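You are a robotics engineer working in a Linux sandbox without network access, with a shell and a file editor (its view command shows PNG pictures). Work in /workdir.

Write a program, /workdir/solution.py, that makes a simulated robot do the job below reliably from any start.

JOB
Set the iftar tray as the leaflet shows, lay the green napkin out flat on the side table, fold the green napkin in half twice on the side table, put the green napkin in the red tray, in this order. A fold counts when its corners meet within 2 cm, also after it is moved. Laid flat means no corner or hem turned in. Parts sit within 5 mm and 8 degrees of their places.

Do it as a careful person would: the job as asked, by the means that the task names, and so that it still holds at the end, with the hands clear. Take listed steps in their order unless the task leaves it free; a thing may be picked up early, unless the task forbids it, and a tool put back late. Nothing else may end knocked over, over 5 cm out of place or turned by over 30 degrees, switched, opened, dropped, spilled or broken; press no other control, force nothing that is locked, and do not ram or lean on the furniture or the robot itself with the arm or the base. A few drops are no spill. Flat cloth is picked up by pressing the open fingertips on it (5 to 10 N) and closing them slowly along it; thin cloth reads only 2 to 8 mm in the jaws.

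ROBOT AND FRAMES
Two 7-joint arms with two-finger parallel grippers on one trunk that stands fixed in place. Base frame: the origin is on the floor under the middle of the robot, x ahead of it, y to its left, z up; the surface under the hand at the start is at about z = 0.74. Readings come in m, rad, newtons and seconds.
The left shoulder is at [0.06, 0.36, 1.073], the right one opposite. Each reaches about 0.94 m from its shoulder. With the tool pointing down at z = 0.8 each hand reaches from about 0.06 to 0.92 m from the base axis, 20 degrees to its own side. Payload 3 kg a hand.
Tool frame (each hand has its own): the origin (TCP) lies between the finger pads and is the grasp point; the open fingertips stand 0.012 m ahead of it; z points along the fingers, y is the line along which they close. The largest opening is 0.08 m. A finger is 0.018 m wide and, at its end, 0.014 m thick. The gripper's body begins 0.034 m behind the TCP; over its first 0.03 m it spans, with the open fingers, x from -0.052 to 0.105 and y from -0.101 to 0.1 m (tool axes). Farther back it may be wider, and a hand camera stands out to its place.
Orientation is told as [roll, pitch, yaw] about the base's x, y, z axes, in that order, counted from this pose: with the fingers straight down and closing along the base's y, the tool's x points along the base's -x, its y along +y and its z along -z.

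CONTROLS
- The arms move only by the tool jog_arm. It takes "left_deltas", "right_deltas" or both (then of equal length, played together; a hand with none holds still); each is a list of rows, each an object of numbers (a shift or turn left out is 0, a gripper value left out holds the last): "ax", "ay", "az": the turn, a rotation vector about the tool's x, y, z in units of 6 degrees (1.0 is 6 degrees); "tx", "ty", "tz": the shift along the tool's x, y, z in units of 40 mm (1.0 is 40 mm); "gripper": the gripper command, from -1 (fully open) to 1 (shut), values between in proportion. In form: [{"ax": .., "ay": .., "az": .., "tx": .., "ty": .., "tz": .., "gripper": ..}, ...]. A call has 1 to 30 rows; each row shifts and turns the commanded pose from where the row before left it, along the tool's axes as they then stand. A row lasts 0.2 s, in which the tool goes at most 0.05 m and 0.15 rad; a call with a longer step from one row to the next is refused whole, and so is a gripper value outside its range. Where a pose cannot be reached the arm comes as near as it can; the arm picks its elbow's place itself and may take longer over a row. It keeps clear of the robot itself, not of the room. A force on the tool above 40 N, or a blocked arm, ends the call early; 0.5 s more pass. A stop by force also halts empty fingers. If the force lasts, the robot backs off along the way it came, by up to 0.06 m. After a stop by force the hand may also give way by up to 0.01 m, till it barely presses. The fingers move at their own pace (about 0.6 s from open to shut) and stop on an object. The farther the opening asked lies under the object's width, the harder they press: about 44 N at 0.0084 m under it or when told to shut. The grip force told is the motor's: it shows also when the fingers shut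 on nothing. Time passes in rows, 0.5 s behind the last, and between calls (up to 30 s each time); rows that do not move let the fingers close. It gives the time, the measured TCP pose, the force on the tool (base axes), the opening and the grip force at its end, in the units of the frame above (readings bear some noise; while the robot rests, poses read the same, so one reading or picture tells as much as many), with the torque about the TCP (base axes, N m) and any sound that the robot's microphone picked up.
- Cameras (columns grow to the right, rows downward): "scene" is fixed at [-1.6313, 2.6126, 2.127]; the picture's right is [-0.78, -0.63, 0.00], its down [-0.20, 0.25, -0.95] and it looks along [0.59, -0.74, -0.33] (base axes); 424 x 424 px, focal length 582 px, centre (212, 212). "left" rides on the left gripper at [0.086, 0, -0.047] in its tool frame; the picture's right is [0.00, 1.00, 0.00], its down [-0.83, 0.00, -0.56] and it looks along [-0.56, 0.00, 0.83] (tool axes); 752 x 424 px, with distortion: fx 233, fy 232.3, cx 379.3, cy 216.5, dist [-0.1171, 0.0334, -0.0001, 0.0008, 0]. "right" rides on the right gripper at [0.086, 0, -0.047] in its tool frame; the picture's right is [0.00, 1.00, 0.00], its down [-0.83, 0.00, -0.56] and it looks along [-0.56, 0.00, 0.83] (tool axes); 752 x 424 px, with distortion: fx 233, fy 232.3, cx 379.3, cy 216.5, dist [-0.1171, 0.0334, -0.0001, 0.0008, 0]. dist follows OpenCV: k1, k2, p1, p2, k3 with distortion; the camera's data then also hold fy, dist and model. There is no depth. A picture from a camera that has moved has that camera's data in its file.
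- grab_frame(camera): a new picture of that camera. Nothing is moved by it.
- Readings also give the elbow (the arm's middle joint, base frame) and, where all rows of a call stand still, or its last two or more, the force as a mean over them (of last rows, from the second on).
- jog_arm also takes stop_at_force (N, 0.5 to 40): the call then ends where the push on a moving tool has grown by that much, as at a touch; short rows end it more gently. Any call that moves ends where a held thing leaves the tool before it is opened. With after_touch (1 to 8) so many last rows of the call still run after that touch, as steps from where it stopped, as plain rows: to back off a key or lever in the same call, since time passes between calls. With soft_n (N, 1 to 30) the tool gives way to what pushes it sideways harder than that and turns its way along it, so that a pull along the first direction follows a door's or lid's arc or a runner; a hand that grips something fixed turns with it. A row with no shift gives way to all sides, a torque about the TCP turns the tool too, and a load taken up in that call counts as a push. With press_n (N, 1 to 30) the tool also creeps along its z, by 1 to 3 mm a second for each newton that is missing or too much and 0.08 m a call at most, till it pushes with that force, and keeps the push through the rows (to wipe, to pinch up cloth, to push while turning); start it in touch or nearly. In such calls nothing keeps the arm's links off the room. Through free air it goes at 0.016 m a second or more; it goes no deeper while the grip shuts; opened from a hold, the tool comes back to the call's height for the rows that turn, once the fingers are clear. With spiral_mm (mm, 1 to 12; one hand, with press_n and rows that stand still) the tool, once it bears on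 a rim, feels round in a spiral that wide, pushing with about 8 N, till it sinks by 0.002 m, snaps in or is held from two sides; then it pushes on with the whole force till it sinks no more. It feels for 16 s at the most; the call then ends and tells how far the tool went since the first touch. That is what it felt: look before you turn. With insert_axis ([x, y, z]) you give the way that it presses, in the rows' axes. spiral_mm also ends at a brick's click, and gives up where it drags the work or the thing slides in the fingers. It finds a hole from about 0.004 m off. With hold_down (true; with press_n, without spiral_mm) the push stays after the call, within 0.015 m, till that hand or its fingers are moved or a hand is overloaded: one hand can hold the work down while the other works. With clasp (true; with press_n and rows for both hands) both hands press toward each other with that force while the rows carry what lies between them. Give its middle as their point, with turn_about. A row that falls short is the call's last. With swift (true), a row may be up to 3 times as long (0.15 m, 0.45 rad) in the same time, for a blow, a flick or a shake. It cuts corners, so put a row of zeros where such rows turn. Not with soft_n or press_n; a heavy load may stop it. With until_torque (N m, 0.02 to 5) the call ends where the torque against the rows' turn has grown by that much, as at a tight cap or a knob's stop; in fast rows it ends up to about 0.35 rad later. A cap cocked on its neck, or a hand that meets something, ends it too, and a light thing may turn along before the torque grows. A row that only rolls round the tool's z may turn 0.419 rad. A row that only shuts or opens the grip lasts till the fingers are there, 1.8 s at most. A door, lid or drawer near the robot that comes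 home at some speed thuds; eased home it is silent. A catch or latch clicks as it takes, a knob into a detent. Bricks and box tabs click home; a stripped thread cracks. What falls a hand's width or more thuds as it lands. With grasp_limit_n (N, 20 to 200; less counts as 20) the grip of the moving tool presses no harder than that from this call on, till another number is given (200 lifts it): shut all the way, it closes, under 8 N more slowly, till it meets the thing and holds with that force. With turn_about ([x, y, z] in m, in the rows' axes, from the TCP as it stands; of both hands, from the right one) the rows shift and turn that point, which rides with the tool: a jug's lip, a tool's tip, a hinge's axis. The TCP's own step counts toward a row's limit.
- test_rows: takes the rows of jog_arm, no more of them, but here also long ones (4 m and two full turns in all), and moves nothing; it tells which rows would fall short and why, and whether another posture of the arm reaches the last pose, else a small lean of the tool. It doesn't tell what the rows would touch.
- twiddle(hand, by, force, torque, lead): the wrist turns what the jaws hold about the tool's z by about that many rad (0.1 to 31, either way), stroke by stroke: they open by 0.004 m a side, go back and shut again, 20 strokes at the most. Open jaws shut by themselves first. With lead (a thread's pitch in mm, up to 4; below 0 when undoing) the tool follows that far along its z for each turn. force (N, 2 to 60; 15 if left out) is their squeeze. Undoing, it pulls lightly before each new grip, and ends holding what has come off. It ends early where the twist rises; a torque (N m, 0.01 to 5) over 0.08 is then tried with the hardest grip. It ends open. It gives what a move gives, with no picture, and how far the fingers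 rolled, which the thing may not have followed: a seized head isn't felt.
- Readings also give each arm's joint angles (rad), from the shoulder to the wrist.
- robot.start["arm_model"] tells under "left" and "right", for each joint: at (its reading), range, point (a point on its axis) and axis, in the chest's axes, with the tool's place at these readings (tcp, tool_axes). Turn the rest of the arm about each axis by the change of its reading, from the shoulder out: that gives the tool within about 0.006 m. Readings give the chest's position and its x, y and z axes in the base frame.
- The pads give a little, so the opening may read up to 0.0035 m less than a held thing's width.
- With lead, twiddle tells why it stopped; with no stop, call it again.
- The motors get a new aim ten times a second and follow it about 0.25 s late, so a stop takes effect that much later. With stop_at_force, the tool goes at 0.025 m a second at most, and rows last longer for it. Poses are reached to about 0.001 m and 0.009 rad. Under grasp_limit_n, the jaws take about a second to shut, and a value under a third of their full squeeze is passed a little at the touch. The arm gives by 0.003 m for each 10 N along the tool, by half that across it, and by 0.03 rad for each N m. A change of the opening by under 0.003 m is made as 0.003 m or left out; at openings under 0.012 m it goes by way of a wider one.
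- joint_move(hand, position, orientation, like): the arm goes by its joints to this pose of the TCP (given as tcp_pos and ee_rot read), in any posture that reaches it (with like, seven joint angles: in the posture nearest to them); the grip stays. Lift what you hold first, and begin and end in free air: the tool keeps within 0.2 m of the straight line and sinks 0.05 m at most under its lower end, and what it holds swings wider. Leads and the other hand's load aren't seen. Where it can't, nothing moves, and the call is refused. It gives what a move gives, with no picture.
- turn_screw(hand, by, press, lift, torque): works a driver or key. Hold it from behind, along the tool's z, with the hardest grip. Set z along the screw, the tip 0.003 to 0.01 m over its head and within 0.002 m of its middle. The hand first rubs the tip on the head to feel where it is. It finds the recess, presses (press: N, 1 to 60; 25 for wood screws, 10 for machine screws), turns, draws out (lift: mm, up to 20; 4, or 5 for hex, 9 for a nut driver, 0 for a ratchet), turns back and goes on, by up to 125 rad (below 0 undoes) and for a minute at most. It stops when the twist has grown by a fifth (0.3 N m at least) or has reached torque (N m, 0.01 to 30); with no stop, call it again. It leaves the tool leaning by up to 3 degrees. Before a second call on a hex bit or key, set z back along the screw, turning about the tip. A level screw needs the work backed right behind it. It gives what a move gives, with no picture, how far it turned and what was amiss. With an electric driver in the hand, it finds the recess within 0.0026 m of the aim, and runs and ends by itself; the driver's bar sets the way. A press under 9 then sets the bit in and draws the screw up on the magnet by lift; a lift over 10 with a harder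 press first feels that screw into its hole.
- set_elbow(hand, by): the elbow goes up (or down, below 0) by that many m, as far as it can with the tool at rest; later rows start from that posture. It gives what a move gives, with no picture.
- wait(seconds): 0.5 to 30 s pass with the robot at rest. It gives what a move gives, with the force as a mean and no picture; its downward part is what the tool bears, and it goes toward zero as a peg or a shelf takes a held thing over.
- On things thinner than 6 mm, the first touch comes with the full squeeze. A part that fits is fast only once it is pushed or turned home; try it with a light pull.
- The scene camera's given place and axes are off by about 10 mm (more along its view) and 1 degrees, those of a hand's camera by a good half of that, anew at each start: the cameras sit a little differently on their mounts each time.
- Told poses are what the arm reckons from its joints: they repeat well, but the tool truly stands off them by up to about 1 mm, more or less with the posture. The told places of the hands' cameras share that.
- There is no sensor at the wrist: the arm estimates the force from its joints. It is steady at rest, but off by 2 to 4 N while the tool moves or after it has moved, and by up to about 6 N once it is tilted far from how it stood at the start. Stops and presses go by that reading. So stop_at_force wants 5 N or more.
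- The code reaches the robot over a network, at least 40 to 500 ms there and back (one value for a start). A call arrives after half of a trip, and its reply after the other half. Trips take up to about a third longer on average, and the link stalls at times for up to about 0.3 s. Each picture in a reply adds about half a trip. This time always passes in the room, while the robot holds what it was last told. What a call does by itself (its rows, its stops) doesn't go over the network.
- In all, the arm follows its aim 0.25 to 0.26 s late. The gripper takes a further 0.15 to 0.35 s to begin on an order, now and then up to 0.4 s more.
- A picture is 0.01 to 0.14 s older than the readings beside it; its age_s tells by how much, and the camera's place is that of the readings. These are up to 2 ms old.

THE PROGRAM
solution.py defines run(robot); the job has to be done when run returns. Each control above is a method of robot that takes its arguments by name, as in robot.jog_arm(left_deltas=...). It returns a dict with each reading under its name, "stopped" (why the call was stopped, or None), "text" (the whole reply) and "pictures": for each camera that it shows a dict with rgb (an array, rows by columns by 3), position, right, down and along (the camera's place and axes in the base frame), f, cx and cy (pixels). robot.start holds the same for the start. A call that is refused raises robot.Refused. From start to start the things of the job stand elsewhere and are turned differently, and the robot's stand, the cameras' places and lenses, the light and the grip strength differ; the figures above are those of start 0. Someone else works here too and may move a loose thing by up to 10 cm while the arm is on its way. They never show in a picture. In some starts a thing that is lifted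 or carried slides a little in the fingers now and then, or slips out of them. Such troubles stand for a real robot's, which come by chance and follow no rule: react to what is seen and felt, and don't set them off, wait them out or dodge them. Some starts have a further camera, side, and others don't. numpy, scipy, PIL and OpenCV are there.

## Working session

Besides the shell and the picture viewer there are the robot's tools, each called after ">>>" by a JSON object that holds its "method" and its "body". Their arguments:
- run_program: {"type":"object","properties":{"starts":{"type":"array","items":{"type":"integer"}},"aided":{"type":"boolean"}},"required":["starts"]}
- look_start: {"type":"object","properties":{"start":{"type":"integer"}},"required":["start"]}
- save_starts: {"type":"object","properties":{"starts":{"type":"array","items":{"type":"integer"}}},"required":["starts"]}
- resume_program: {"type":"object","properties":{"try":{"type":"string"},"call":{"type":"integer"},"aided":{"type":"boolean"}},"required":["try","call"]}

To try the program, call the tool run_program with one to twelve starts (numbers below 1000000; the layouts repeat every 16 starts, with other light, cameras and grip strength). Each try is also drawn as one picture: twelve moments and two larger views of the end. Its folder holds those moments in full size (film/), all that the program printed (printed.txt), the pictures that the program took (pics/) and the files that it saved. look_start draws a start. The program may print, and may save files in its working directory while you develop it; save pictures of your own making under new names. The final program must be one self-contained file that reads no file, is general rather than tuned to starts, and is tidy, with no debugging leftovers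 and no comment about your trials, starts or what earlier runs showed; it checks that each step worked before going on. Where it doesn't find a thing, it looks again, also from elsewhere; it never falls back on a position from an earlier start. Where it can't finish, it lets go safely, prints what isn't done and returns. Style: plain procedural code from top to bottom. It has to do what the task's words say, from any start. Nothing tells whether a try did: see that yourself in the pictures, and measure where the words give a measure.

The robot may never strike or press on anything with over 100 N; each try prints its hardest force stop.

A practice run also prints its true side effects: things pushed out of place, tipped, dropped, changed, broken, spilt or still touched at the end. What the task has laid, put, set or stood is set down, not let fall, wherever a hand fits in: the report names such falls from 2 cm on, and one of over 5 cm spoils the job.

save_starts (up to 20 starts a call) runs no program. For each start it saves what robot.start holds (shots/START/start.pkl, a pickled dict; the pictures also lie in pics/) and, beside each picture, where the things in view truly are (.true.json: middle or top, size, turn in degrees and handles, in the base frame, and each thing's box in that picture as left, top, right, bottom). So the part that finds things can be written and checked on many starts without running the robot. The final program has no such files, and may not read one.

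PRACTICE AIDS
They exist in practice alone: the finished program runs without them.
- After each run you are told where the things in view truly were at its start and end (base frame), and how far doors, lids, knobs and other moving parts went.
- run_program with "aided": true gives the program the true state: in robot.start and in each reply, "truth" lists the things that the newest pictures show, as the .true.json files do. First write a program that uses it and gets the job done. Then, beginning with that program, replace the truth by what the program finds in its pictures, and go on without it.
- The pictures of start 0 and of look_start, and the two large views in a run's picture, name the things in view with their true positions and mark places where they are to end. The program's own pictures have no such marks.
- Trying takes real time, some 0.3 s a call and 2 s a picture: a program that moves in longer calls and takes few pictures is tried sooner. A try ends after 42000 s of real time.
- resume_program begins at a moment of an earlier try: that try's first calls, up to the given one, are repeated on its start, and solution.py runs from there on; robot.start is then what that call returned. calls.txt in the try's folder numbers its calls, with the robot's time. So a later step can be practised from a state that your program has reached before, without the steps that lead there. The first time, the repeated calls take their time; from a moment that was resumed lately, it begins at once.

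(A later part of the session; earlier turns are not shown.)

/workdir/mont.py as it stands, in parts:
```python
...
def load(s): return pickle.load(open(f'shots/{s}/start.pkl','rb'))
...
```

View /workdir/v/m0.png

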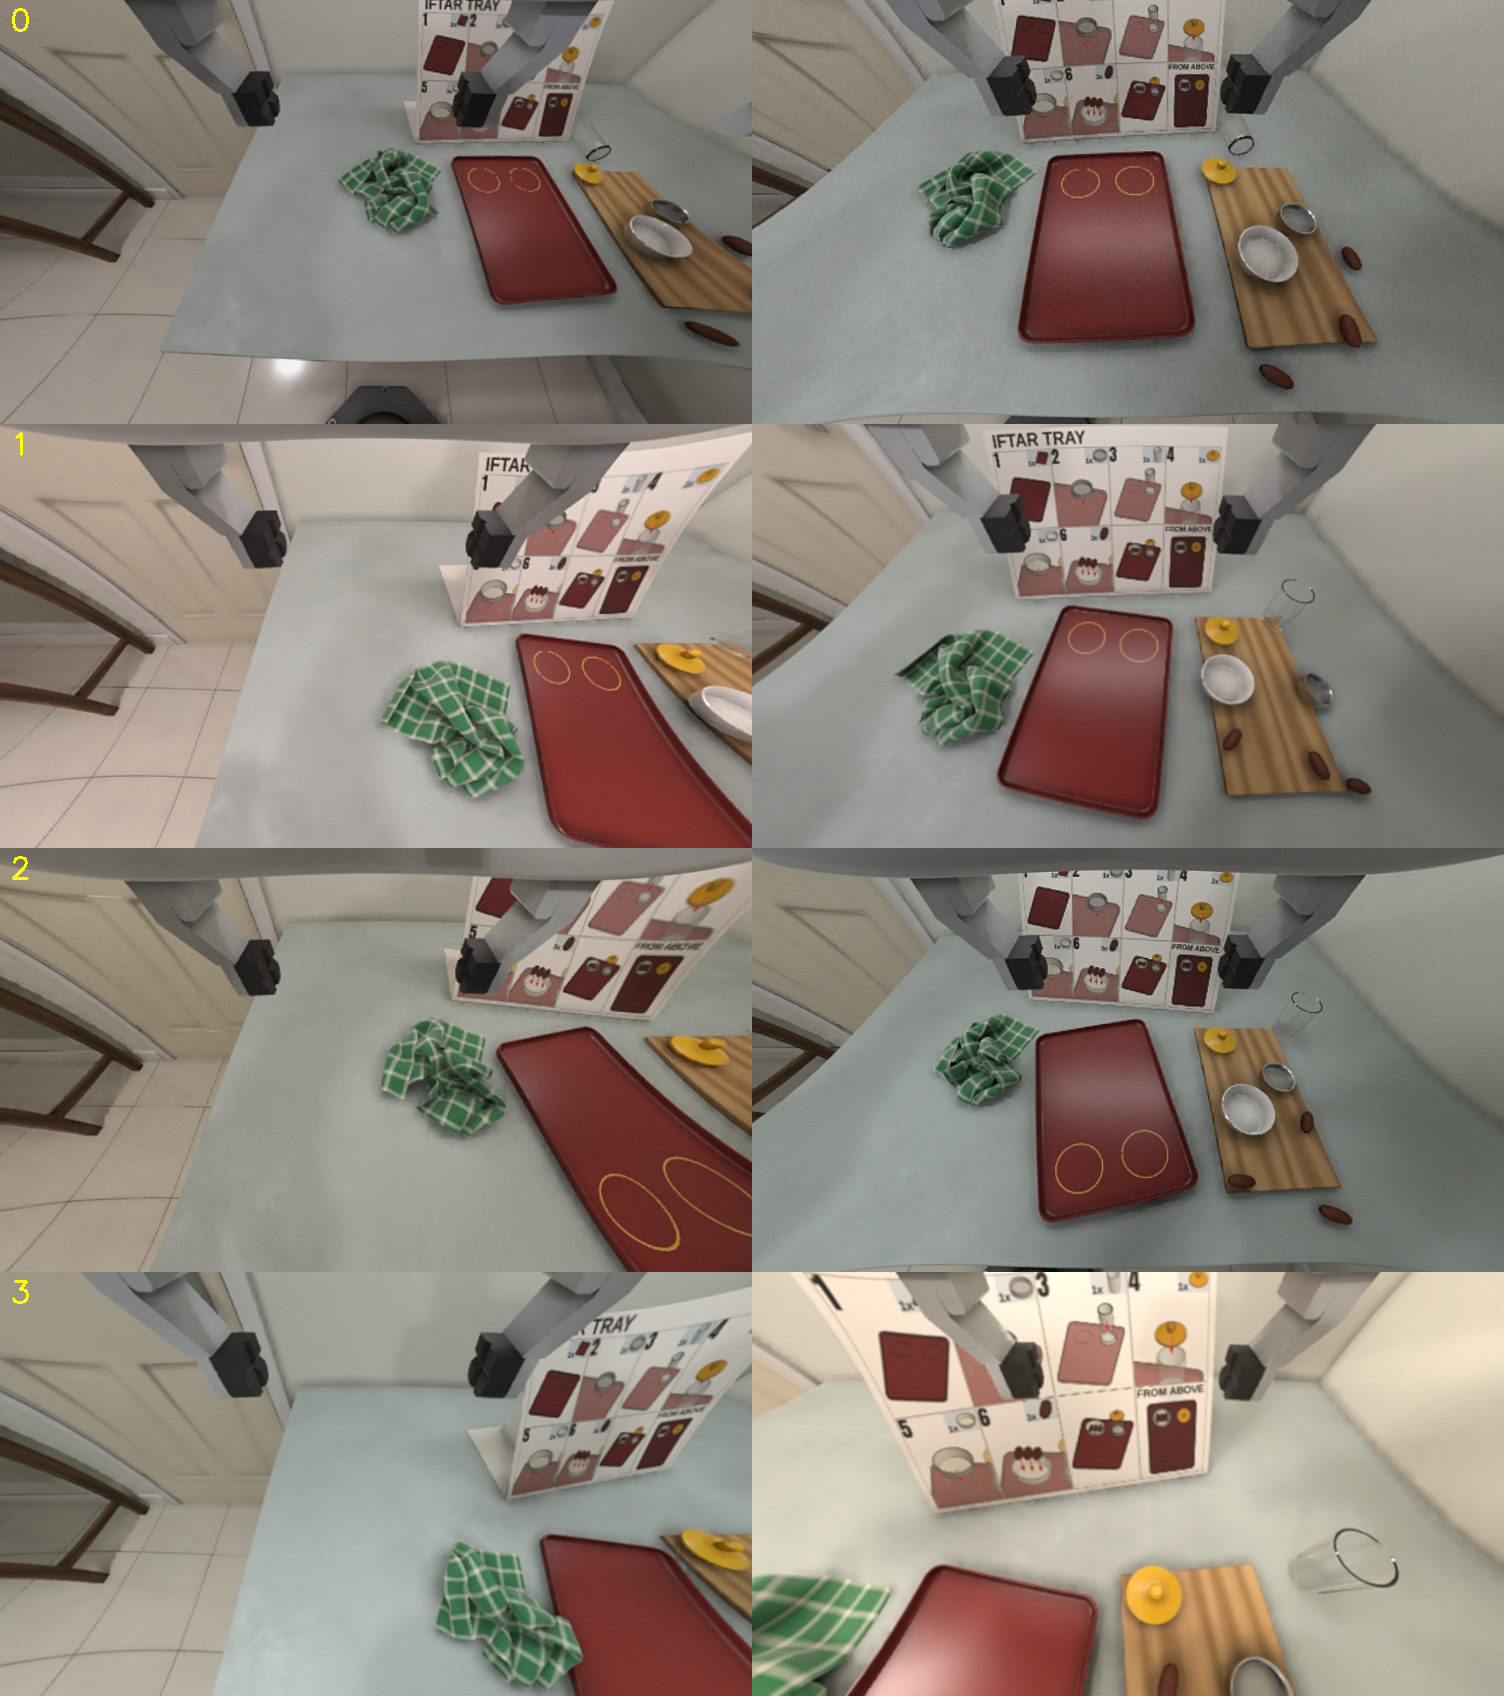

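View /workdir/v/m1.png

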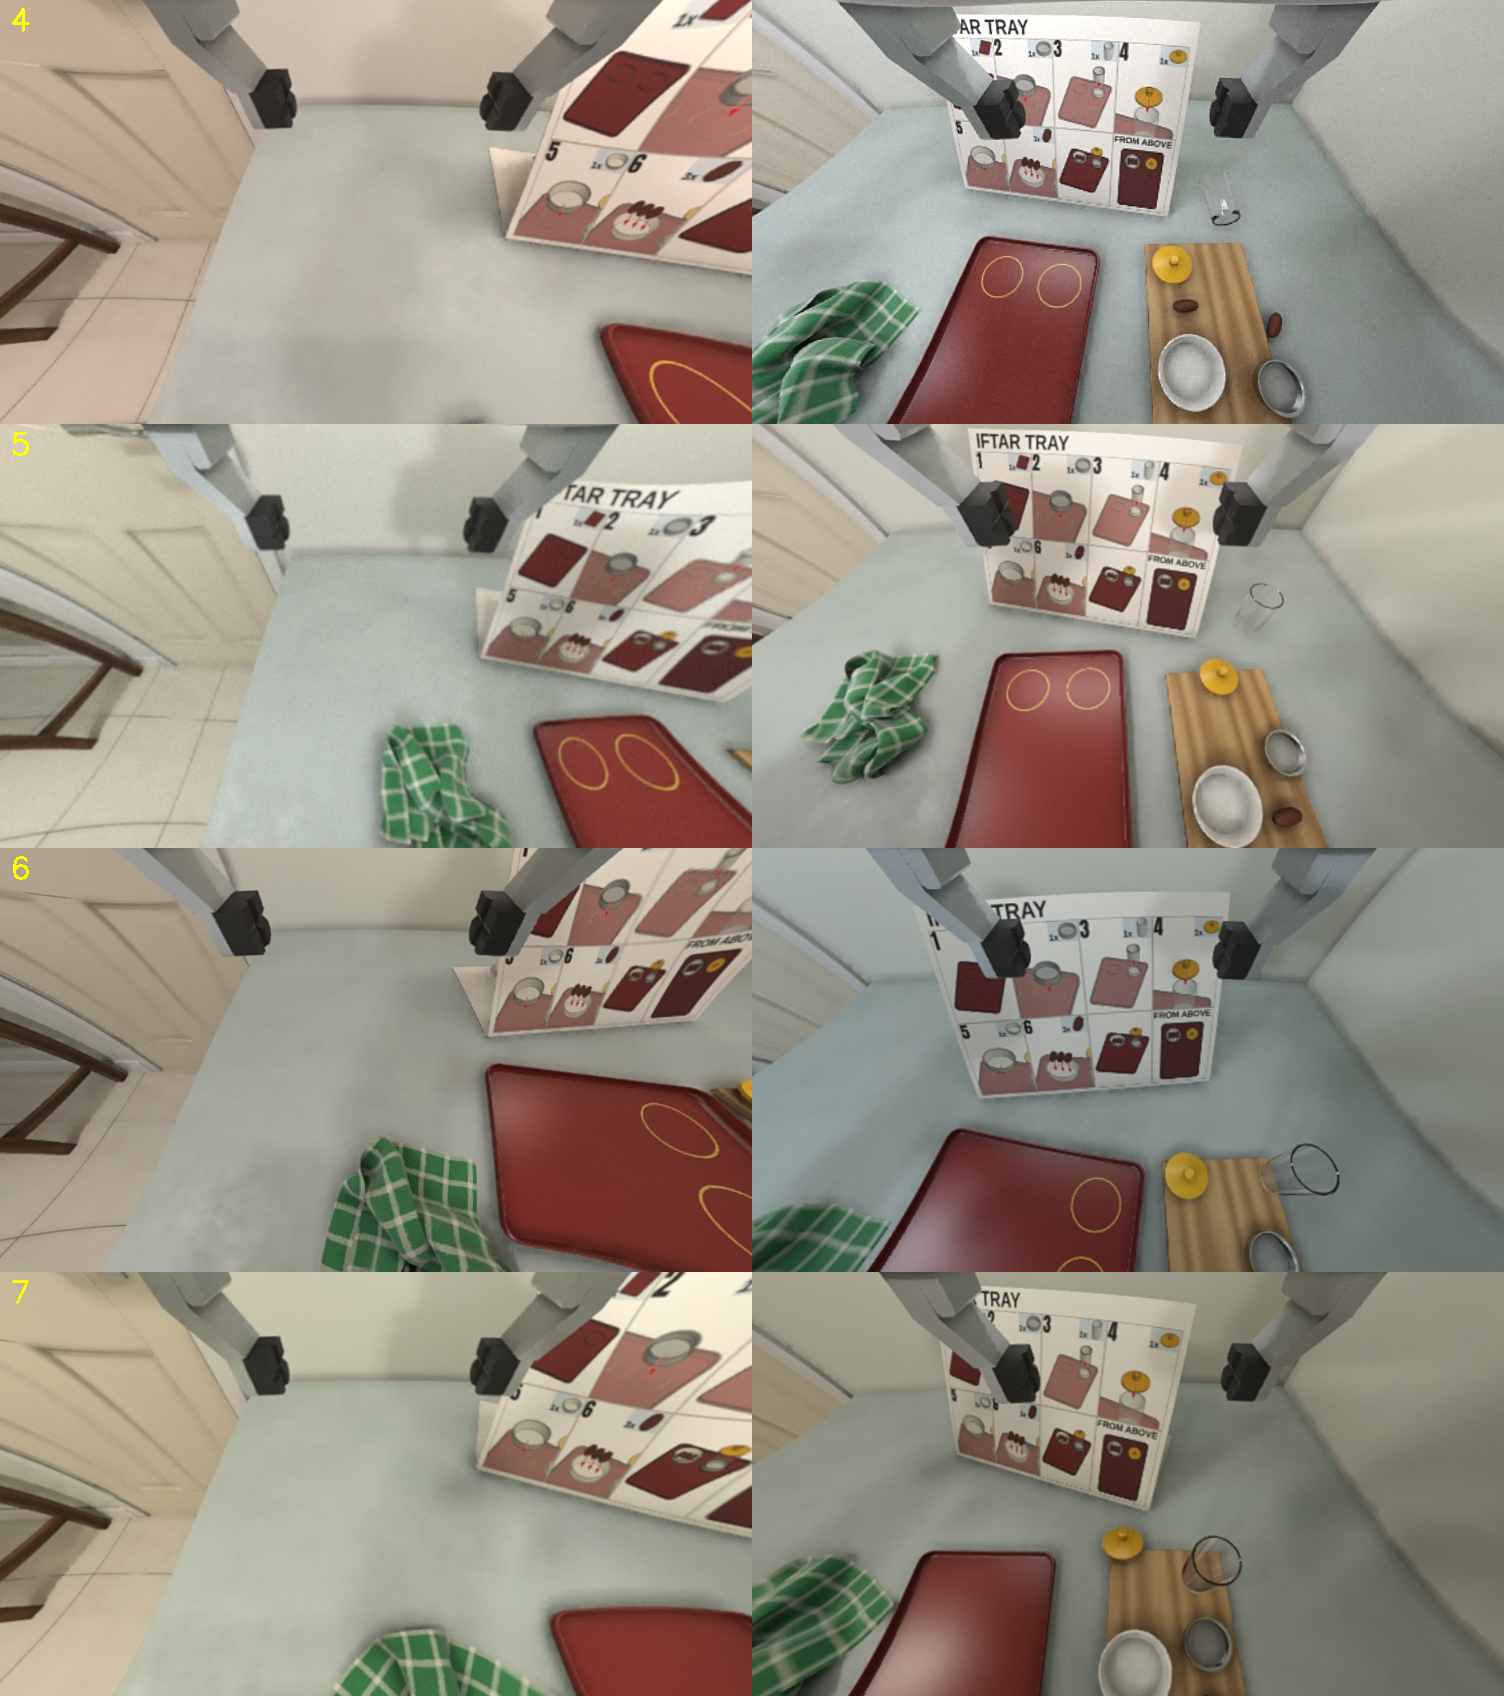

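View /workdir/v/m2.png

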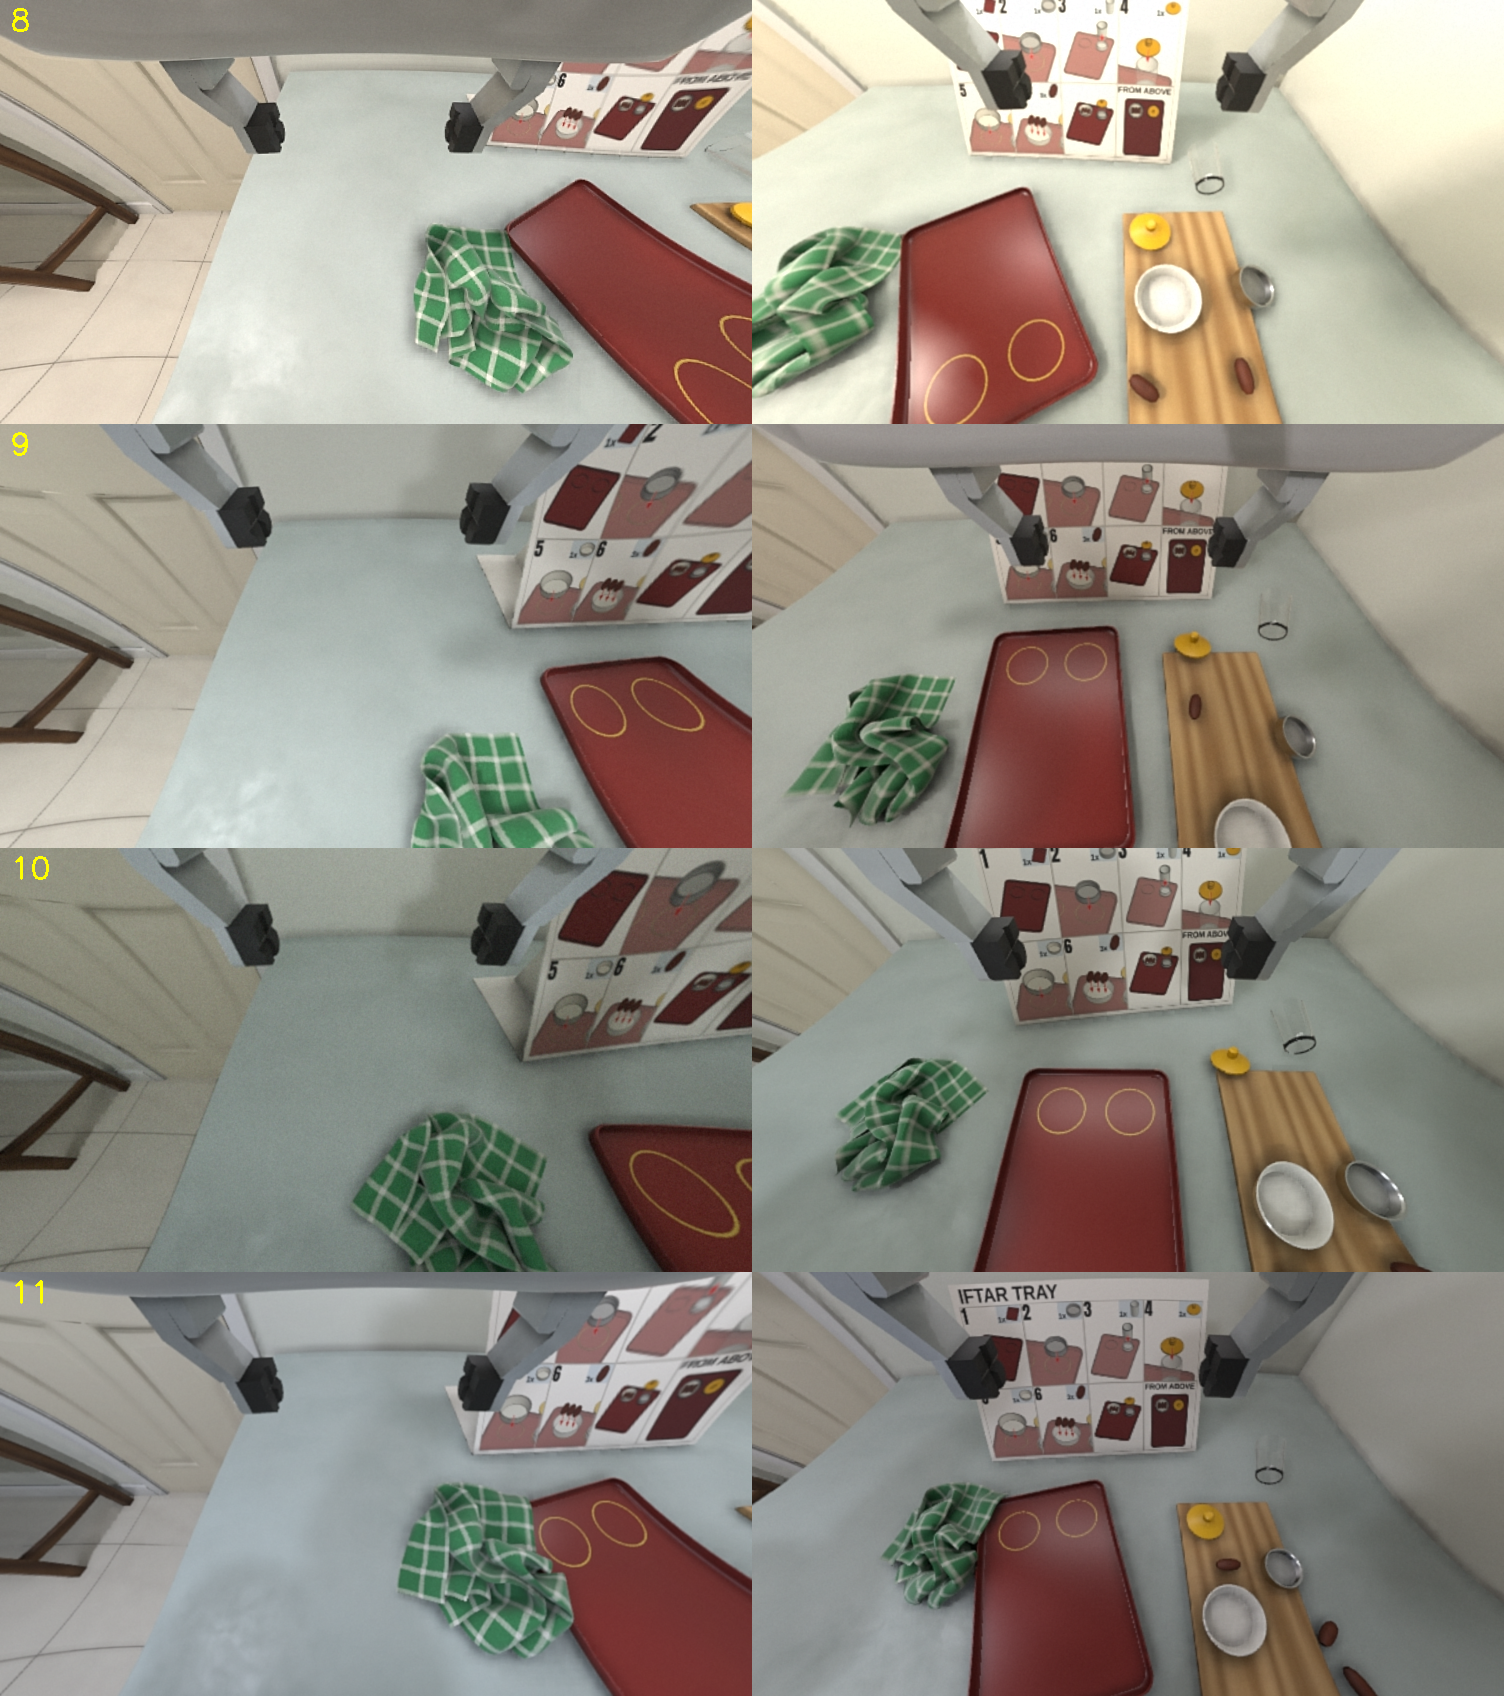

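View /workdir/v/m3.png

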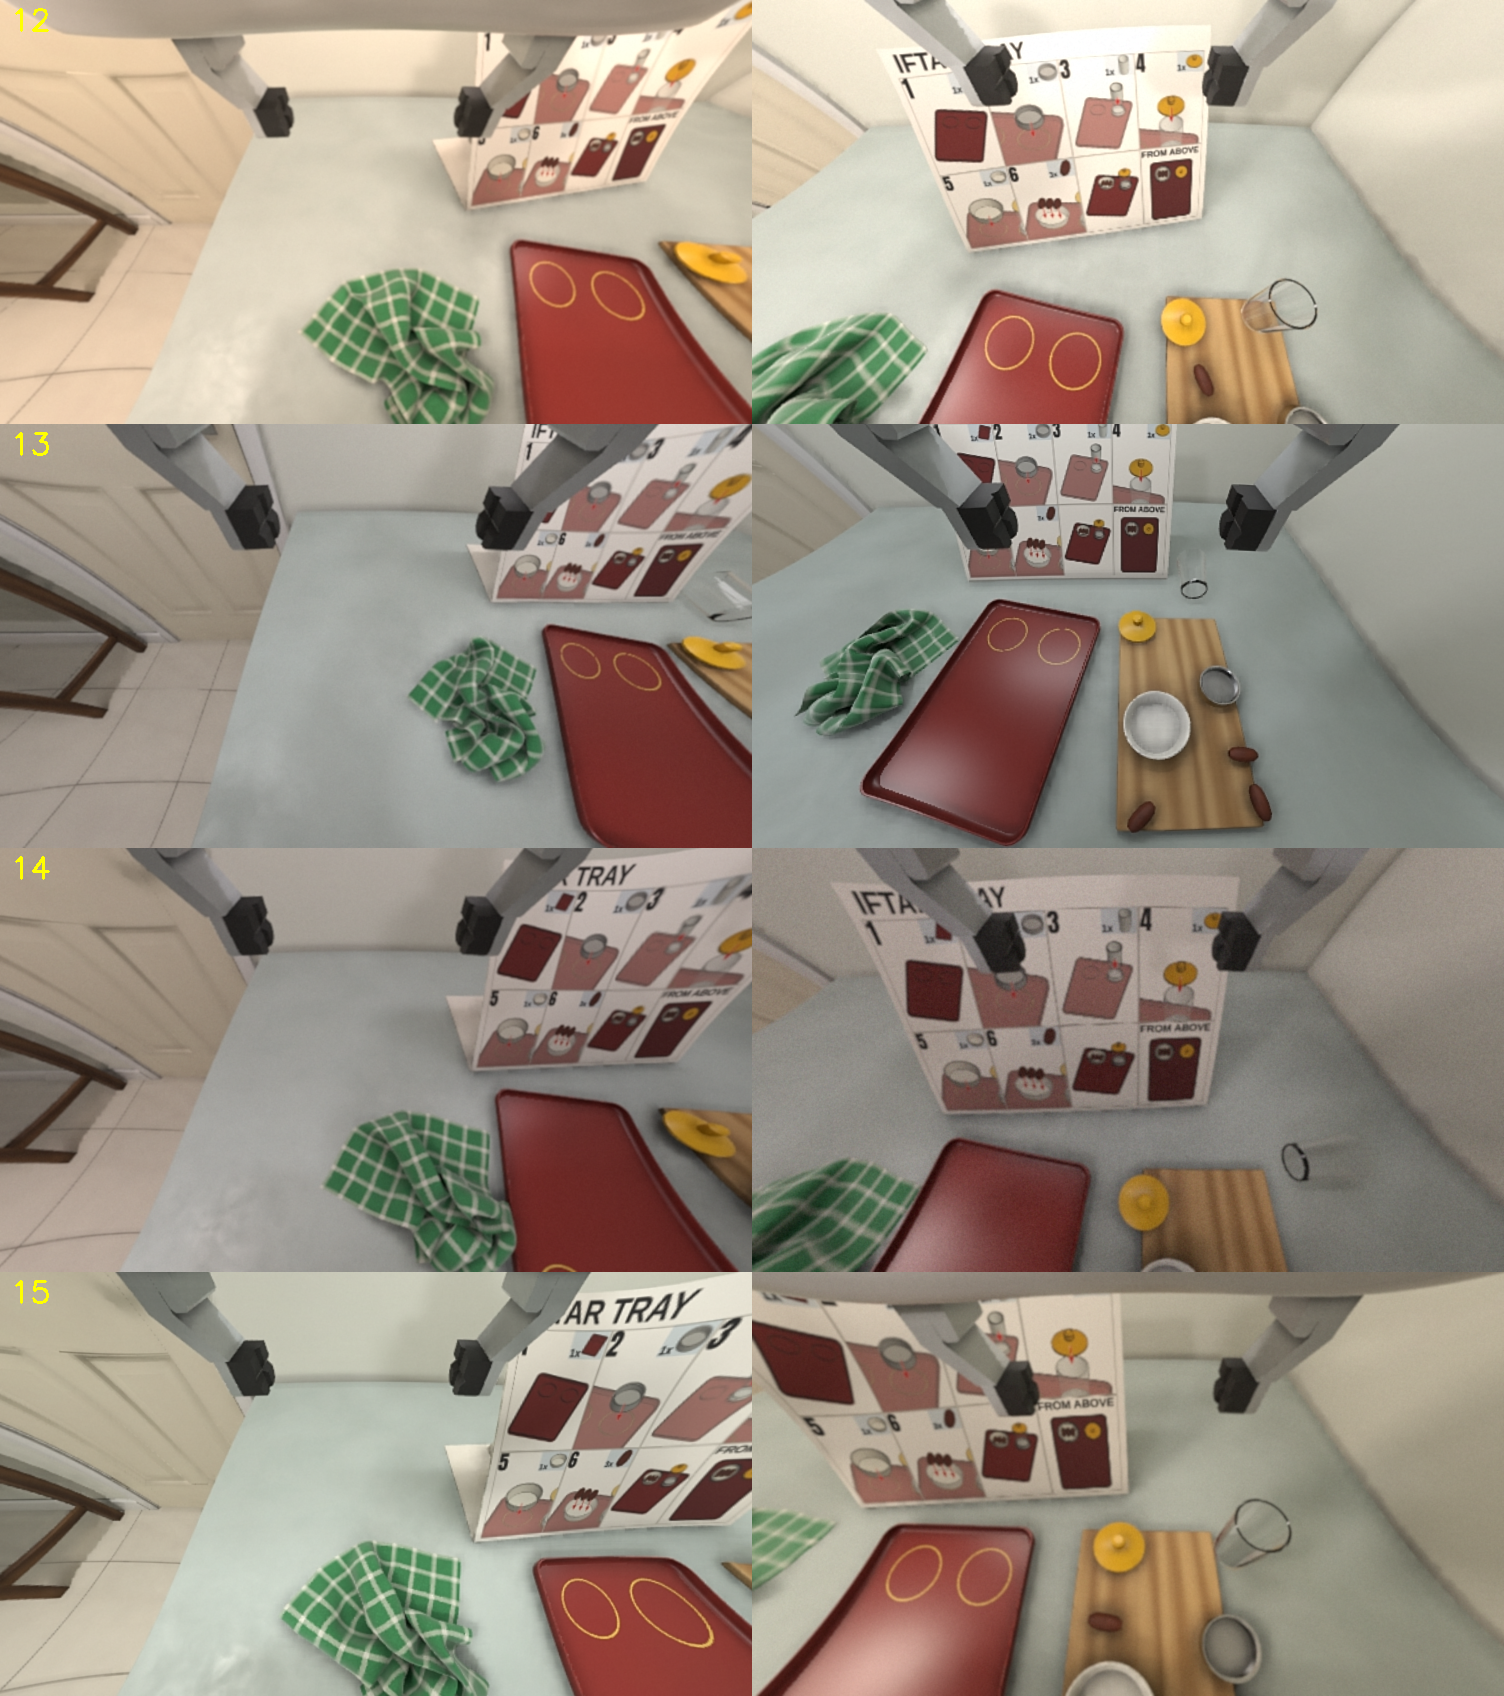

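```bash
cd /workdir && cat > tab.py <<'E'
import json,glob,pickle,numpy as np
def things(s):
    out=[]
    for f in glob.glob(f'shots/{s}/pics/*.true.json'):
        for t in json.load(open(f))['things']:
            t.pop('box',None)
            if t not in out: out.append(t)
    return out
if __name__=='__main__':
  for n in ['red tray','tea glass','steel coaster','glass cover','date bowl','wooden board','iftar tray leaflet','side table']:
    print(n)
    for s in range(18):
        for t in things(s):
            if t['name']==n and (n!='red tray' or 'centre' in t): print('  ',s,t.get('centre',t.get('top')),t['size'] if s<2 or n=='side table' else '',t['yaw'],t.get('tilt'))
  print(set(t['name'] for s in range(20) for t in things(s)))
E
python3 tab.py
```

```text
red tray
   0 [0.552, -0.247, 0.748] [0.22, 0.32, 0.016] -87.0 0
   1 [0.529, -0.245, 0.748] [0.22, 0.32, 0.016] -99.0 0
   2 [0.491, -0.283, 0.748]  102.0 0
   3 [0.422, -0.032, 0.748]  81.0 0
   4 [0.424, -0.219, 0.748]  -97.0 0
   5 [0.45, -0.042, 0.748]  -88.0 0
   6 [0.49, -0.126, 0.748]  171.0 0
   7 [0.411, -0.118, 0.748]  91.0 0
   8 [0.537, -0.228, 0.748]  118.0 0
   9 [0.464, 0.047, 0.748]  -85.0 0
   10 [0.423, -0.036, 0.748]  -91.0 0
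   11 [0.448, -0.175, 0.748]  -76.0 0
   12 [0.42, -0.087, 0.748]  -101.0 0
   13 [0.542, -0.252, 0.748]  -103.0 0
   14 [0.447, -0.12, 0.748]  80.0 0
   15 [0.434, -0.162, 0.748]  -91.0 0
   16 [0.552, -0.247, 0.748]  -87.0 0
   17 [0.529, -0.245, 0.748]  -99.0 0
tea glass
   0 [0.762, -0.505, 0.766] [0.058, 0.057, 0.088] -89.0 87
   1 [0.67, -0.584, 0.794] [0.058, 0.057, 0.088] -171.0 0
   2 [0.643, -0.659, 0.784]  -54.0 0
   3 [0.585, -0.429, 0.784]  171.0 0
   4 [0.663, -0.561, 0.767]  -85.0 87
   5 [0.675, -0.387, 0.784]  54.0 0
   6 [0.549, -0.493, 0.794]  101.0 0
   7 [0.535, -0.434, 0.794]  -92.0 0
   8 [0.761, -0.572, 0.767]  -96.0 87
   9 [0.65, -0.343, 0.767]  63.0 87
   10 [0.661, -0.382, 0.766]  -92.0 87
   11 [0.664, -0.573, 0.767]  -109.0 87
   12 [0.56, -0.418, 0.794]  -53.0 0
   13 [0.775, -0.566, 0.767]  -96.0 87
   14 [0.58, -0.568, 0.767]  -167.0 87
   15 [0.562, -0.529, 0.784]  -168.0 0
   16 [0.762, -0.505, 0.766]  -89.0 87
   17 [0.67, -0.584, 0.794]  -171.0 0
steel coaster
   0 [0.555, -0.552, 0.758] [0.06, 0.058, 0.016] -90.0 0
   1 [0.523, -0.606, 0.755] [0.06, 0.058, 0.016] 19.0 15
   2 [0.521, -0.588, 0.758]  -90.0 0
   3 [0.473, -0.321, 0.758]  -86.0 0
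   4 [0.376, -0.582, 0.758]  56.0 0
   5 [0.444, -0.369, 0.758]  -22.0 0
   6 [0.455, -0.452, 0.758]  -90.0 0
   7 [0.45, -0.431, 0.758]  -92.0 0
   8 [0.549, -0.602, 0.756]  141.0 16
   9 [0.437, -0.306, 0.755]  102.0 15
   10 [0.408, -0.377, 0.758]  -175.0 0
   11 [0.458, -0.521, 0.758]  47.0 0
   12 [0.424, -0.436, 0.758]  74.0 0
   13 [0.549, -0.569, 0.758]  94.0 0
   14 [0.417, -0.474, 0.758]  15.0 0
   15 [0.456, -0.497, 0.758]  -114.0 0
   16 [0.555, -0.552, 0.758]  -90.0 0
   17 [0.523, -0.606, 0.755]  19.0 15
glass cover
   0 [0.661, -0.447, 0.766] [0.062, 0.062, 0.033] -91.0 0
   1 [0.64, -0.466, 0.766] [0.062, 0.062, 0.033] -90.0 0
   2 [0.606, -0.502, 0.766]  -90.0 0
   3 [0.567, -0.225, 0.766]  -114.0 0
   4 [0.543, -0.46, 0.766]  -90.0 0
   5 [0.561, -0.3, 0.766]  -125.0 0
   6 [0.557, -0.357, 0.766]  -63.0 0
   7 [0.589, -0.327, 0.763]  -159.0 22
   8 [0.635, -0.462, 0.766]  -88.0 0
   9 [0.593, -0.177, 0.763]  58.0 19
   10 [0.599, -0.25, 0.762]  20.0 18
   11 [0.54, -0.416, 0.766]  -90.0 0
   12 [0.555, -0.305, 0.766]  87.0 0
   13 [0.655, -0.454, 0.766]  57.0 0
   14 [0.542, -0.32, 0.766]  -70.0 0
   15 [0.565, -0.384, 0.766]  6.0 0
   16 [0.661, -0.447, 0.766]  -91.0 0
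   17 [0.64, -0.466, 0.766]  -90.0 0
date bowl
   0 [0.495, -0.474, 0.762] [0.084, 0.082, 0.025] -90.0 0
   1 [0.539, -0.449, 0.762] [0.084, 0.082, 0.025] 81.0 0
   2 [0.461, -0.51, 0.762]  -90.0 0
   3 [0.366, -0.252, 0.762]  -86.0 0
   4 [0.398, -0.469, 0.762]  -90.0 0
   5 [0.389, -0.271, 0.762]  -88.0 0
   6 [0.284, -0.314, 0.76]  87.0 15
   7 [0.426, -0.34, 0.762]  2.0 0
   8 [0.533, -0.478, 0.762]  122.0 0
   9 [0.325, -0.202, 0.762]  91.0 0
   10 [0.398, -0.269, 0.762]  -92.0 0
   11 [0.395, -0.424, 0.762]  -90.0 0
   12 [0.405, -0.322, 0.762]  -94.0 0
   13 [0.495, -0.474, 0.762]  -90.0 0
   14 [0.443, -0.34, 0.762]  -87.0 0
   15 [0.405, -0.377, 0.762]  -92.0 0
   16 [0.495, -0.474, 0.762]  -90.0 0
   17 [0.539, -0.449, 0.762]  81.0 0
wooden board
   0 [0.53, -0.51, 0.745] [0.17, 0.3, 0.01] -90.0 0
   1 [0.53, -0.51, 0.745] [0.17, 0.3, 0.01] -90.0 0
   2 [0.496, -0.546, 0.745]  -90.0 0
   3 [0.446, -0.281, 0.745]  -86.0 0
   4 [0.433, -0.504, 0.745]  -90.0 0
   5 [0.425, -0.305, 0.745]  -88.0 0
   6 [0.43, -0.41, 0.745]  -90.0 0
   7 [0.426, -0.388, 0.745]  -92.0 0
   8 [0.526, -0.51, 0.745]  -88.0 0
   9 [0.43, -0.21, 0.745]  -90.0 0
   10 [0.432, -0.306, 0.745]  -92.0 0
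   11 [0.43, -0.46, 0.745]  -90.0 0
   12 [0.438, -0.361, 0.745]  -94.0 0
   13 [0.53, -0.51, 0.745]  -90.0 0
   14 [0.429, -0.398, 0.745]  -93.0 0
   15 [0.439, -0.414, 0.745]  -92.0 0
   16 [0.53, -0.51, 0.745]  -90.0 0
   17 [0.53, -0.51, 0.745]  -90.0 0
iftar tray leaflet
   0 [0.872, -0.259, 0.873] [0.42, 0.193, 0.265] -86.0 0
   1 [0.834, -0.257, 0.873] [0.42, 0.193, 0.265] -86.0 0
   2 [0.812, -0.317, 0.873]  -97.0 0
   3 [0.801, -0.1, 0.873]  -79.0 0
   4 [0.768, -0.273, 0.873]  -100.0 0
   5 [0.779, -0.093, 0.873]  -102.0 0
   6 [0.794, -0.206, 0.873]  -84.0 0
   7 [0.802, -0.202, 0.873]  -109.0 0
   8 [0.901, -0.309, 0.873]  -94.0 0
   9 [0.795, -0.025, 0.873]  -88.0 0
   10 [0.806, -0.076, 0.873]  -82.0 0
   11 [0.788, -0.217, 0.873]  -87.0 0
   12 [0.79, -0.139, 0.873]  -80.0 0
   13 [0.88, -0.309, 0.873]  -89.0 0
   14 [0.763, -0.214, 0.873]  -88.0 0
   15 [0.732, -0.181, 0.873]  -87.0 0
   17 [0.834, -0.257, 0.873]  -86.0 0
side table
   0 [0.725, -0.265, 0.74] [1.22, 0.8] -90.0 None
   1 [0.725, -0.265, 0.74] [1.22, 0.8] -90.0 None
   2 [0.675, -0.315, 0.74] [1.22, 0.8] -90.0 None
   3 [0.625, -0.065, 0.74] [1.22, 0.8] -90.0 None
   4 [0.625, -0.265, 0.74] [1.22, 0.8] -90.0 None
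   5 [0.625, -0.065, 0.74] [1.22, 0.8] -90.0 None
   6 [0.625, -0.165, 0.74] [1.22, 0.8] -90.0 None
   7 [0.625, -0.165, 0.74] [1.22, 0.8] -90.0 None
   8 [0.725, -0.265, 0.74] [1.22, 0.8] -90.0 None
   9 [0.625, 0.035, 0.74] [1.22, 0.8] -90.0 None
   10 [0.625, -0.065, 0.74] [1.22, 0.8] -90.0 None
   11 [0.625, -0.215, 0.74] [1.22, 0.8] -90.0 None
   12 [0.625, -0.115, 0.74] [1.22, 0.8] -90.0 None
   13 [0.725, -0.265, 0.74] [1.22, 0.8] -90.0 None
   14 [0.625, -0.165, 0.74] [1.22, 0.8] -90.0 None
   15 [0.625, -0.165, 0.74] [1.22, 0.8] -90.0 None
   16 [0.725, -0.265, 0.74] [1.22, 0.8] -90.0 None
   17 [0.725, -0.265, 0.74] [1.22, 0.8] -90.0 None
{'tea glass', 'glass cover', 'red tray', 'wooden board', 'date', 'iftar tray leaflet', 'green napkin', 'date bowl', 'side table', 'steel coaster'}
```

```bash
cd /workdir && cat > t2.py <<'E'
from tab import *
for s in range(17):
    print(s,[(t['centre'],t['yaw']) for t in things(s) if t['name']=='date'])
for s in range(17):
    print(s,[(t['centre'],t['own_corners'],t['lies_open']) for t in things(s) if t['name']=='green napkin'])
np.set_printoptions(precision=3,suppress=True,linewidth=200)
for s in range(20):
    d=pickle.load(open(f'shots/{s}/start.pkl','rb'))
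    for h in ('left','right'):
        p=d['pictures'][h]
        print(s,h[0],np.array(d[h+'_tcp_pos']),p['position']-d[h+'_tcp_pos'],p['along'],p['f'],p['cx'],p['cy'],p['dist'][:2],p['model'],p['rgb'].shape[:2])
E
python3 t2.py
```

```text
0 [([0.35, -0.45, 0.749], 60.0), ([0.393, -0.556, 0.759], -13.0), ([0.491, -0.623, 0.749], 180.0)]
1 [([0.387, -0.608, 0.753], 82.0), ([0.45, -0.442, 0.759], 133.0), ([0.412, -0.56, 0.759], 8.0)]
2 [([0.361, -0.479, 0.759], -97.0), ([0.315, -0.603, 0.749], 70.0), ([0.44, -0.61, 0.759], -28.0)]
3 [([0.482, -0.234, 0.759], -19.0)]
4 [([0.294, -0.461, 0.759], -115.0), ([0.449, -0.606, 0.749], 149.0), ([0.479, -0.473, 0.759], 92.0)]
5 [([0.371, -0.348, 0.759], -80.0), ([0.274, -0.237, 0.759], 17.0), ([0.29, -0.389, 0.759], -37.0)]
6 [([0.379, -0.453, 0.759], -9.0), ([0.36, -0.513, 0.749], -130.0), ([0.284, -0.423, 0.759], 14.0)]
7 [([0.342, -0.369, 0.759], -143.0), ([0.386, -0.431, 0.759], 66.0), ([0.286, -0.462, 0.759], 92.0)]
8 [([0.435, -0.446, 0.759], 55.0), ([0.349, -0.554, 0.749], 52.0), ([0.444, -0.562, 0.759], 6.0)]
9 [([0.484, -0.164, 0.759], -14.0), ([0.285, -0.126, 0.759], 85.0), ([0.296, -0.326, 0.749], -22.0)]
10 [([0.275, -0.247, 0.754], -30.0), ([0.325, -0.249, 0.759], -90.0), ([0.338, -0.371, 0.759], 86.0)]
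11 [([0.317, -0.574, 0.749], 21.0), ([0.468, -0.438, 0.759], -91.0), ([0.37, -0.564, 0.749], -49.0)]
12 [([0.483, -0.323, 0.759], -158.0), ([0.296, -0.291, 0.759], 99.0), ([0.364, -0.406, 0.759], -115.0)]
13 [([0.395, -0.453, 0.759], 132.0), ([0.457, -0.583, 0.759], -96.0), ([0.405, -0.591, 0.759], -169.0)]
14 [([0.339, -0.339, 0.759], -17.0), ([0.344, -0.387, 0.759], 45.0)]
15 [([0.392, -0.511, 0.749], 21.0), ([0.482, -0.37, 0.759], 81.0)]
16 [([0.35, -0.45, 0.749], 60.0), ([0.393, -0.556, 0.759], -13.0), ([0.491, -0.623, 0.749], 180.0)]
0 [([0.619, 0.002, 0.754], [[0.577, -0.013, 0.741], [0.538, 0.052, 0.742], [0.603, 0.085, 0.746], [0.677, -0.109, 0.741]], 0.32)]
1 [([0.53, -0.015, 0.754], [[0.491, -0.026, 0.741], [0.456, 0.033, 0.757], [0.534, 0.103, 0.77], [0.599, -0.123, 0.741]], 0.36)]
2 [([0.574, -0.048, 0.755], [[0.54, -0.073, 0.741], [0.521, -0.008, 0.787], [0.532, 0.018, 0.747], [0.651, -0.141, 0.741]], 0.3)]
3 [([0.476, 0.158, 0.759], [[0.447, 0.129, 0.741], [0.393, 0.172, 0.756], [0.443, 0.205, 0.754], [0.563, 0.099, 0.743]], 0.27)]
4 [([0.398, 0.035, 0.757], [[0.36, 0.022, 0.741], [0.319, 0.079, 0.743], [0.37, 0.103, 0.759], [0.468, -0.062, 0.741]], 0.31)]
5 [([0.5, 0.237, 0.756], [[0.465, 0.217, 0.741], [0.434, 0.24, 0.756], [0.456, 0.281, 0.754], [0.594, 0.204, 0.741]], 0.28)]
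6 [([0.407, 0.13, 0.757], [[0.372, 0.108, 0.741], [0.372, 0.176, 0.786], [0.378, 0.209, 0.741], [0.488, 0.058, 0.741]], 0.29)]
7 [([0.437, 0.11, 0.756], [[0.399, 0.092, 0.741], [0.369, 0.162, 0.743], [0.489, 0.255, 0.741], [0.49, 0.006, 0.747]], 0.36)]
8 [([0.525, -0.003, 0.755], [[0.494, -0.027, 0.741], [0.475, 0.029, 0.78], [0.474, 0.06, 0.745], [0.62, -0.059, 0.759]], 0.29)]
9 [([0.424, 0.277, 0.756], [[0.399, 0.246, 0.741], [0.338, 0.263, 0.75], [0.368, 0.312, 0.744], [0.532, 0.223, 0.741]], 0.3)]
10 [([0.501, 0.245, 0.754], [[0.468, 0.23, 0.741], [0.425, 0.294, 0.745], [0.479, 0.314, 0.747], [0.551, 0.131, 0.741]], 0.32)]
11 [([0.503, 0.018, 0.756], [[0.466, -0.006, 0.741], [0.437, 0.068, 0.748], [0.461, 0.075, 0.761], [0.6, -0.071, 0.746]], 0.33)]
12 [([0.439, 0.159, 0.754], [[0.402, 0.135, 0.741], [0.35, 0.181, 0.753], [0.462, 0.316, 0.741], [0.506, 0.059, 0.741]], 0.38)]
13 [([0.573, -0.024, 0.754], [[0.533, -0.035, 0.741], [0.499, 0.035, 0.75], [0.552, 0.049, 0.742], [0.637, -0.142, 0.741]], 0.33)]
14 [([0.476, 0.08, 0.754], [[0.442, 0.048, 0.741], [0.401, 0.113, 0.741], [0.484, 0.233, 0.741], [0.555, -0.013, 0.741]], 0.37)]
15 [([0.504, 0.138, 0.754], [[0.462, 0.11, 0.74], [0.419, 0.164, 0.749], [0.537, 0.28, 0.741], [0.601, 0.047, 0.743]], 0.39)]
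16 [([0.619, 0.002, 0.754], [[0.577, -0.013, 0.741], [0.538, 0.052, 0.742], [0.603, 0.085, 0.746], [0.677, -0.109, 0.741]], 0.32)]
0 l [0.408 0.046 1.064] [-0.086  0.     0.047] [ 0.562 -0.    -0.827] 233.0 379.3 216.5 [-0.117  0.033] radial (424, 752)
0 r [ 0.463 -0.28   1.02 ] [-0.086 -0.001  0.046] [ 0.564 -0.002 -0.826] 233.0 379.3 216.5 [-0.117  0.033] radial (424, 752)
1 l [0.535 0.122 1.071] [-0.085  0.     0.048] [ 0.564  0.001 -0.826] 233.0 379.3 216.5 [-0.117  0.033] radial (424, 752)
1 r [ 0.482 -0.286  1.061] [-0.087  0.     0.046] [ 0.563 -0.    -0.826] 233.0 379.3 216.5 [-0.117  0.033] radial (424, 752)
2 l [0.481 0.065 1.003] [-0.086  0.     0.048] [ 0.562  0.    -0.827] 233.0 379.3 216.5 [-0.117  0.033] radial (424, 752)
2 r [ 0.42  -0.325  1.051] [-0.085 -0.     0.046] [ 0.561 -0.001 -0.828] 233.0 379.3 216.5 [-0.117  0.033] radial (424, 752)
3 l [0.538 0.348 1.082] [-0.086 -0.     0.048] [ 0.562  0.001 -0.827] 233.0 379.3 216.5 [-0.117  0.033] radial (424, 752)
3 r [ 0.618 -0.194  0.992] [-0.087 -0.     0.046] [ 0.562  0.001 -0.827] 233.0 379.3 216.5 [-0.117  0.033] radial (424, 752)
4 l [0.653 0.128 0.981] [-0.085 -0.     0.048] [ 0.561  0.002 -0.828] 233.0 379.3 216.5 [-0.117  0.033] radial (424, 752)
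4 r [ 0.498 -0.384  1.061] [-0.086  0.001  0.046] [ 0.562  0.001 -0.827] 233.0 379.3 216.5 [-0.117  0.033] radial (424, 752)
5 l [0.614 0.33  1.076] [-0.086 -0.     0.048] [ 0.563 -0.002 -0.826] 233.0 379.3 216.5 [-0.117  0.033] radial (424, 752)
5 r [ 0.496 -0.142  1.061] [-0.086  0.001  0.046] [ 0.564 -0.001 -0.826] 233.0 379.3 216.5 [-0.117  0.033] radial (424, 752)
6 l [0.527 0.184 1.   ] [-0.086 -0.     0.048] [ 0.561  0.001 -0.828] 233.0 379.3 216.5 [-0.117  0.033] radial (424, 752)
6 r [ 0.599 -0.264  1.073] [-0.086  0.001  0.047] [ 0.562  0.    -0.827] 233.0 379.3 216.5 [-0.117  0.033] radial (424, 752)
7 l [0.648 0.193 0.992] [-0.086  0.     0.048] [ 0.561 -0.001 -0.827] 233.0 379.3 216.5 [-0.117  0.033] radial (424, 752)
7 r [ 0.551 -0.333  1.054] [-0.085 -0.001  0.046] [ 0.562 -0.    -0.827] 233.0 379.3 216.5 [-0.117  0.033] radial (424, 752)
8 l [0.56  0.135 0.976] [-0.086  0.     0.047] [ 0.563  0.001 -0.827] 233.0 379.3 216.5 [-0.117  0.033] radial (424, 752)
8 r [ 0.555 -0.422  1.03 ] [-0.085  0.     0.046] [ 0.562  0.001 -0.827] 233.0 379.3 216.5 [-0.117  0.033] radial (424, 752)
9 l [0.565 0.407 1.002] [-0.086 -0.     0.048] [ 0.561  0.    -0.828] 233.0 379.3 216.5 [-0.117  0.033] radial (424, 752)
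9 r [ 0.481 -0.062  1.032] [-0.086  0.001  0.045] [ 0.561 -0.001 -0.828] 233.0 379.3 216.5 [-0.117  0.033] radial (424, 752)
10 l [0.592 0.332 0.976] [-0.086 -0.     0.048] [ 0.562 -0.    -0.827] 233.0 379.3 216.5 [-0.117  0.033] radial (424, 752)
10 r [ 0.478 -0.082  1.017] [-0.085  0.001  0.046] [ 0.561  0.001 -0.828] 233.0 379.3 216.5 [-0.117  0.033] radial (424, 752)
11 l [0.523 0.15  0.98 ] [-0.085 -0.     0.048] [ 0.562 -0.    -0.827] 233.0 379.3 216.5 [-0.117  0.033] radial (424, 752)
11 r [ 0.466 -0.271  1.065] [-0.086  0.     0.046] [ 0.563 -0.    -0.827] 233.0 379.3 216.5 [-0.117  0.033] radial (424, 752)
12 l [0.527 0.212 1.026] [-0.086 -0.001  0.048] [ 0.562  0.002 -0.827] 233.0 379.3 216.5 [-0.117  0.033] radial (424, 752)
12 r [ 0.601 -0.215  1.069] [-0.086  0.001  0.046] [ 0.562  0.001 -0.827] 233.0 379.3 216.5 [-0.117  0.033] radial (424, 752)
13 l [0.561 0.14  1.044] [-0.086 -0.     0.048] [ 0.562 -0.    -0.827] 233.0 379.3 216.5 [-0.117  0.033] radial (424, 752)
13 r [ 0.506 -0.429  1.034] [-0.085 -0.001  0.046] [ 0.563 -0.    -0.827] 233.0 379.3 216.5 [-0.117  0.033] radial (424, 752)
14 l [0.553 0.167 1.042] [-0.085  0.     0.048] [ 0.56   0.002 -0.829] 233.0 379.3 216.5 [-0.117  0.033] radial (424, 752)
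14 r [ 0.624 -0.294  1.044] [-0.086  0.     0.046] [ 0.56   0.002 -0.828] 233.0 379.3 216.5 [-0.117  0.033] radial (424, 752)
15 l [0.604 0.177 1.022] [-0.086 -0.001  0.048] [ 0.563  0.002 -0.827] 233.0 379.3 216.5 [-0.117  0.033] radial (424, 752)
15 r [ 0.559 -0.395  0.984] [-0.085  0.     0.046] [ 0.562  0.002 -0.827] 233.0 379.3 216.5 [-0.117  0.033] radial (424, 752)
16 l [0.482 0.049 1.014] [-0.085  0.     0.048] [ 0.563  0.002 -0.827] 233.0 379.3 216.5 [-0.117  0.033] radial (424, 752)
16 r [ 0.457 -0.345  1.058] [-0.087 -0.     0.046] [ 0.564  0.001 -0.826] 233.0 379.3 216.5 [-0.117  0.033] radial (424, 752)
17 l [0.667 0.119 0.975] [-0.086 -0.     0.048] [ 0.562 -0.    -0.827] 233.0 379.3 216.5 [-0.117  0.033] radial (424, 752)
17 r [ 0.543 -0.393  1.078] [-0.086  0.     0.047] [ 0.562  0.001 -0.827] 233.0 379.3 216.5 [-0.117  0.033] radial (424, 752)
18 l [0.676 0.031 1.068] [-0.086  0.     0.048] [ 0.561  0.002 -0.828] 233.0 379.3 216.5 [-0.117  0.033] radial (424, 752)
18 r [ 0.451 -0.498  0.991] [-0.087  0.001  0.046] [ 0.561  0.003 -0.828] 233.0 379.3 216.5 [-0.117  0.033] radial (424, 752)
19 l [0.506 0.317 0.999] [-0.086  0.     0.048] [ 0.561  0.001 -0.828] 233.0 379.3 216.5 [-0.117  0.033] radial (424, 752)
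19 r [ 0.532 -0.177  0.978] [-0.085 -0.001  0.046] [ 0.562  0.    -0.827] 233.0 379.3 216.5 [-0.117  0.033] radial (424, 752)
```

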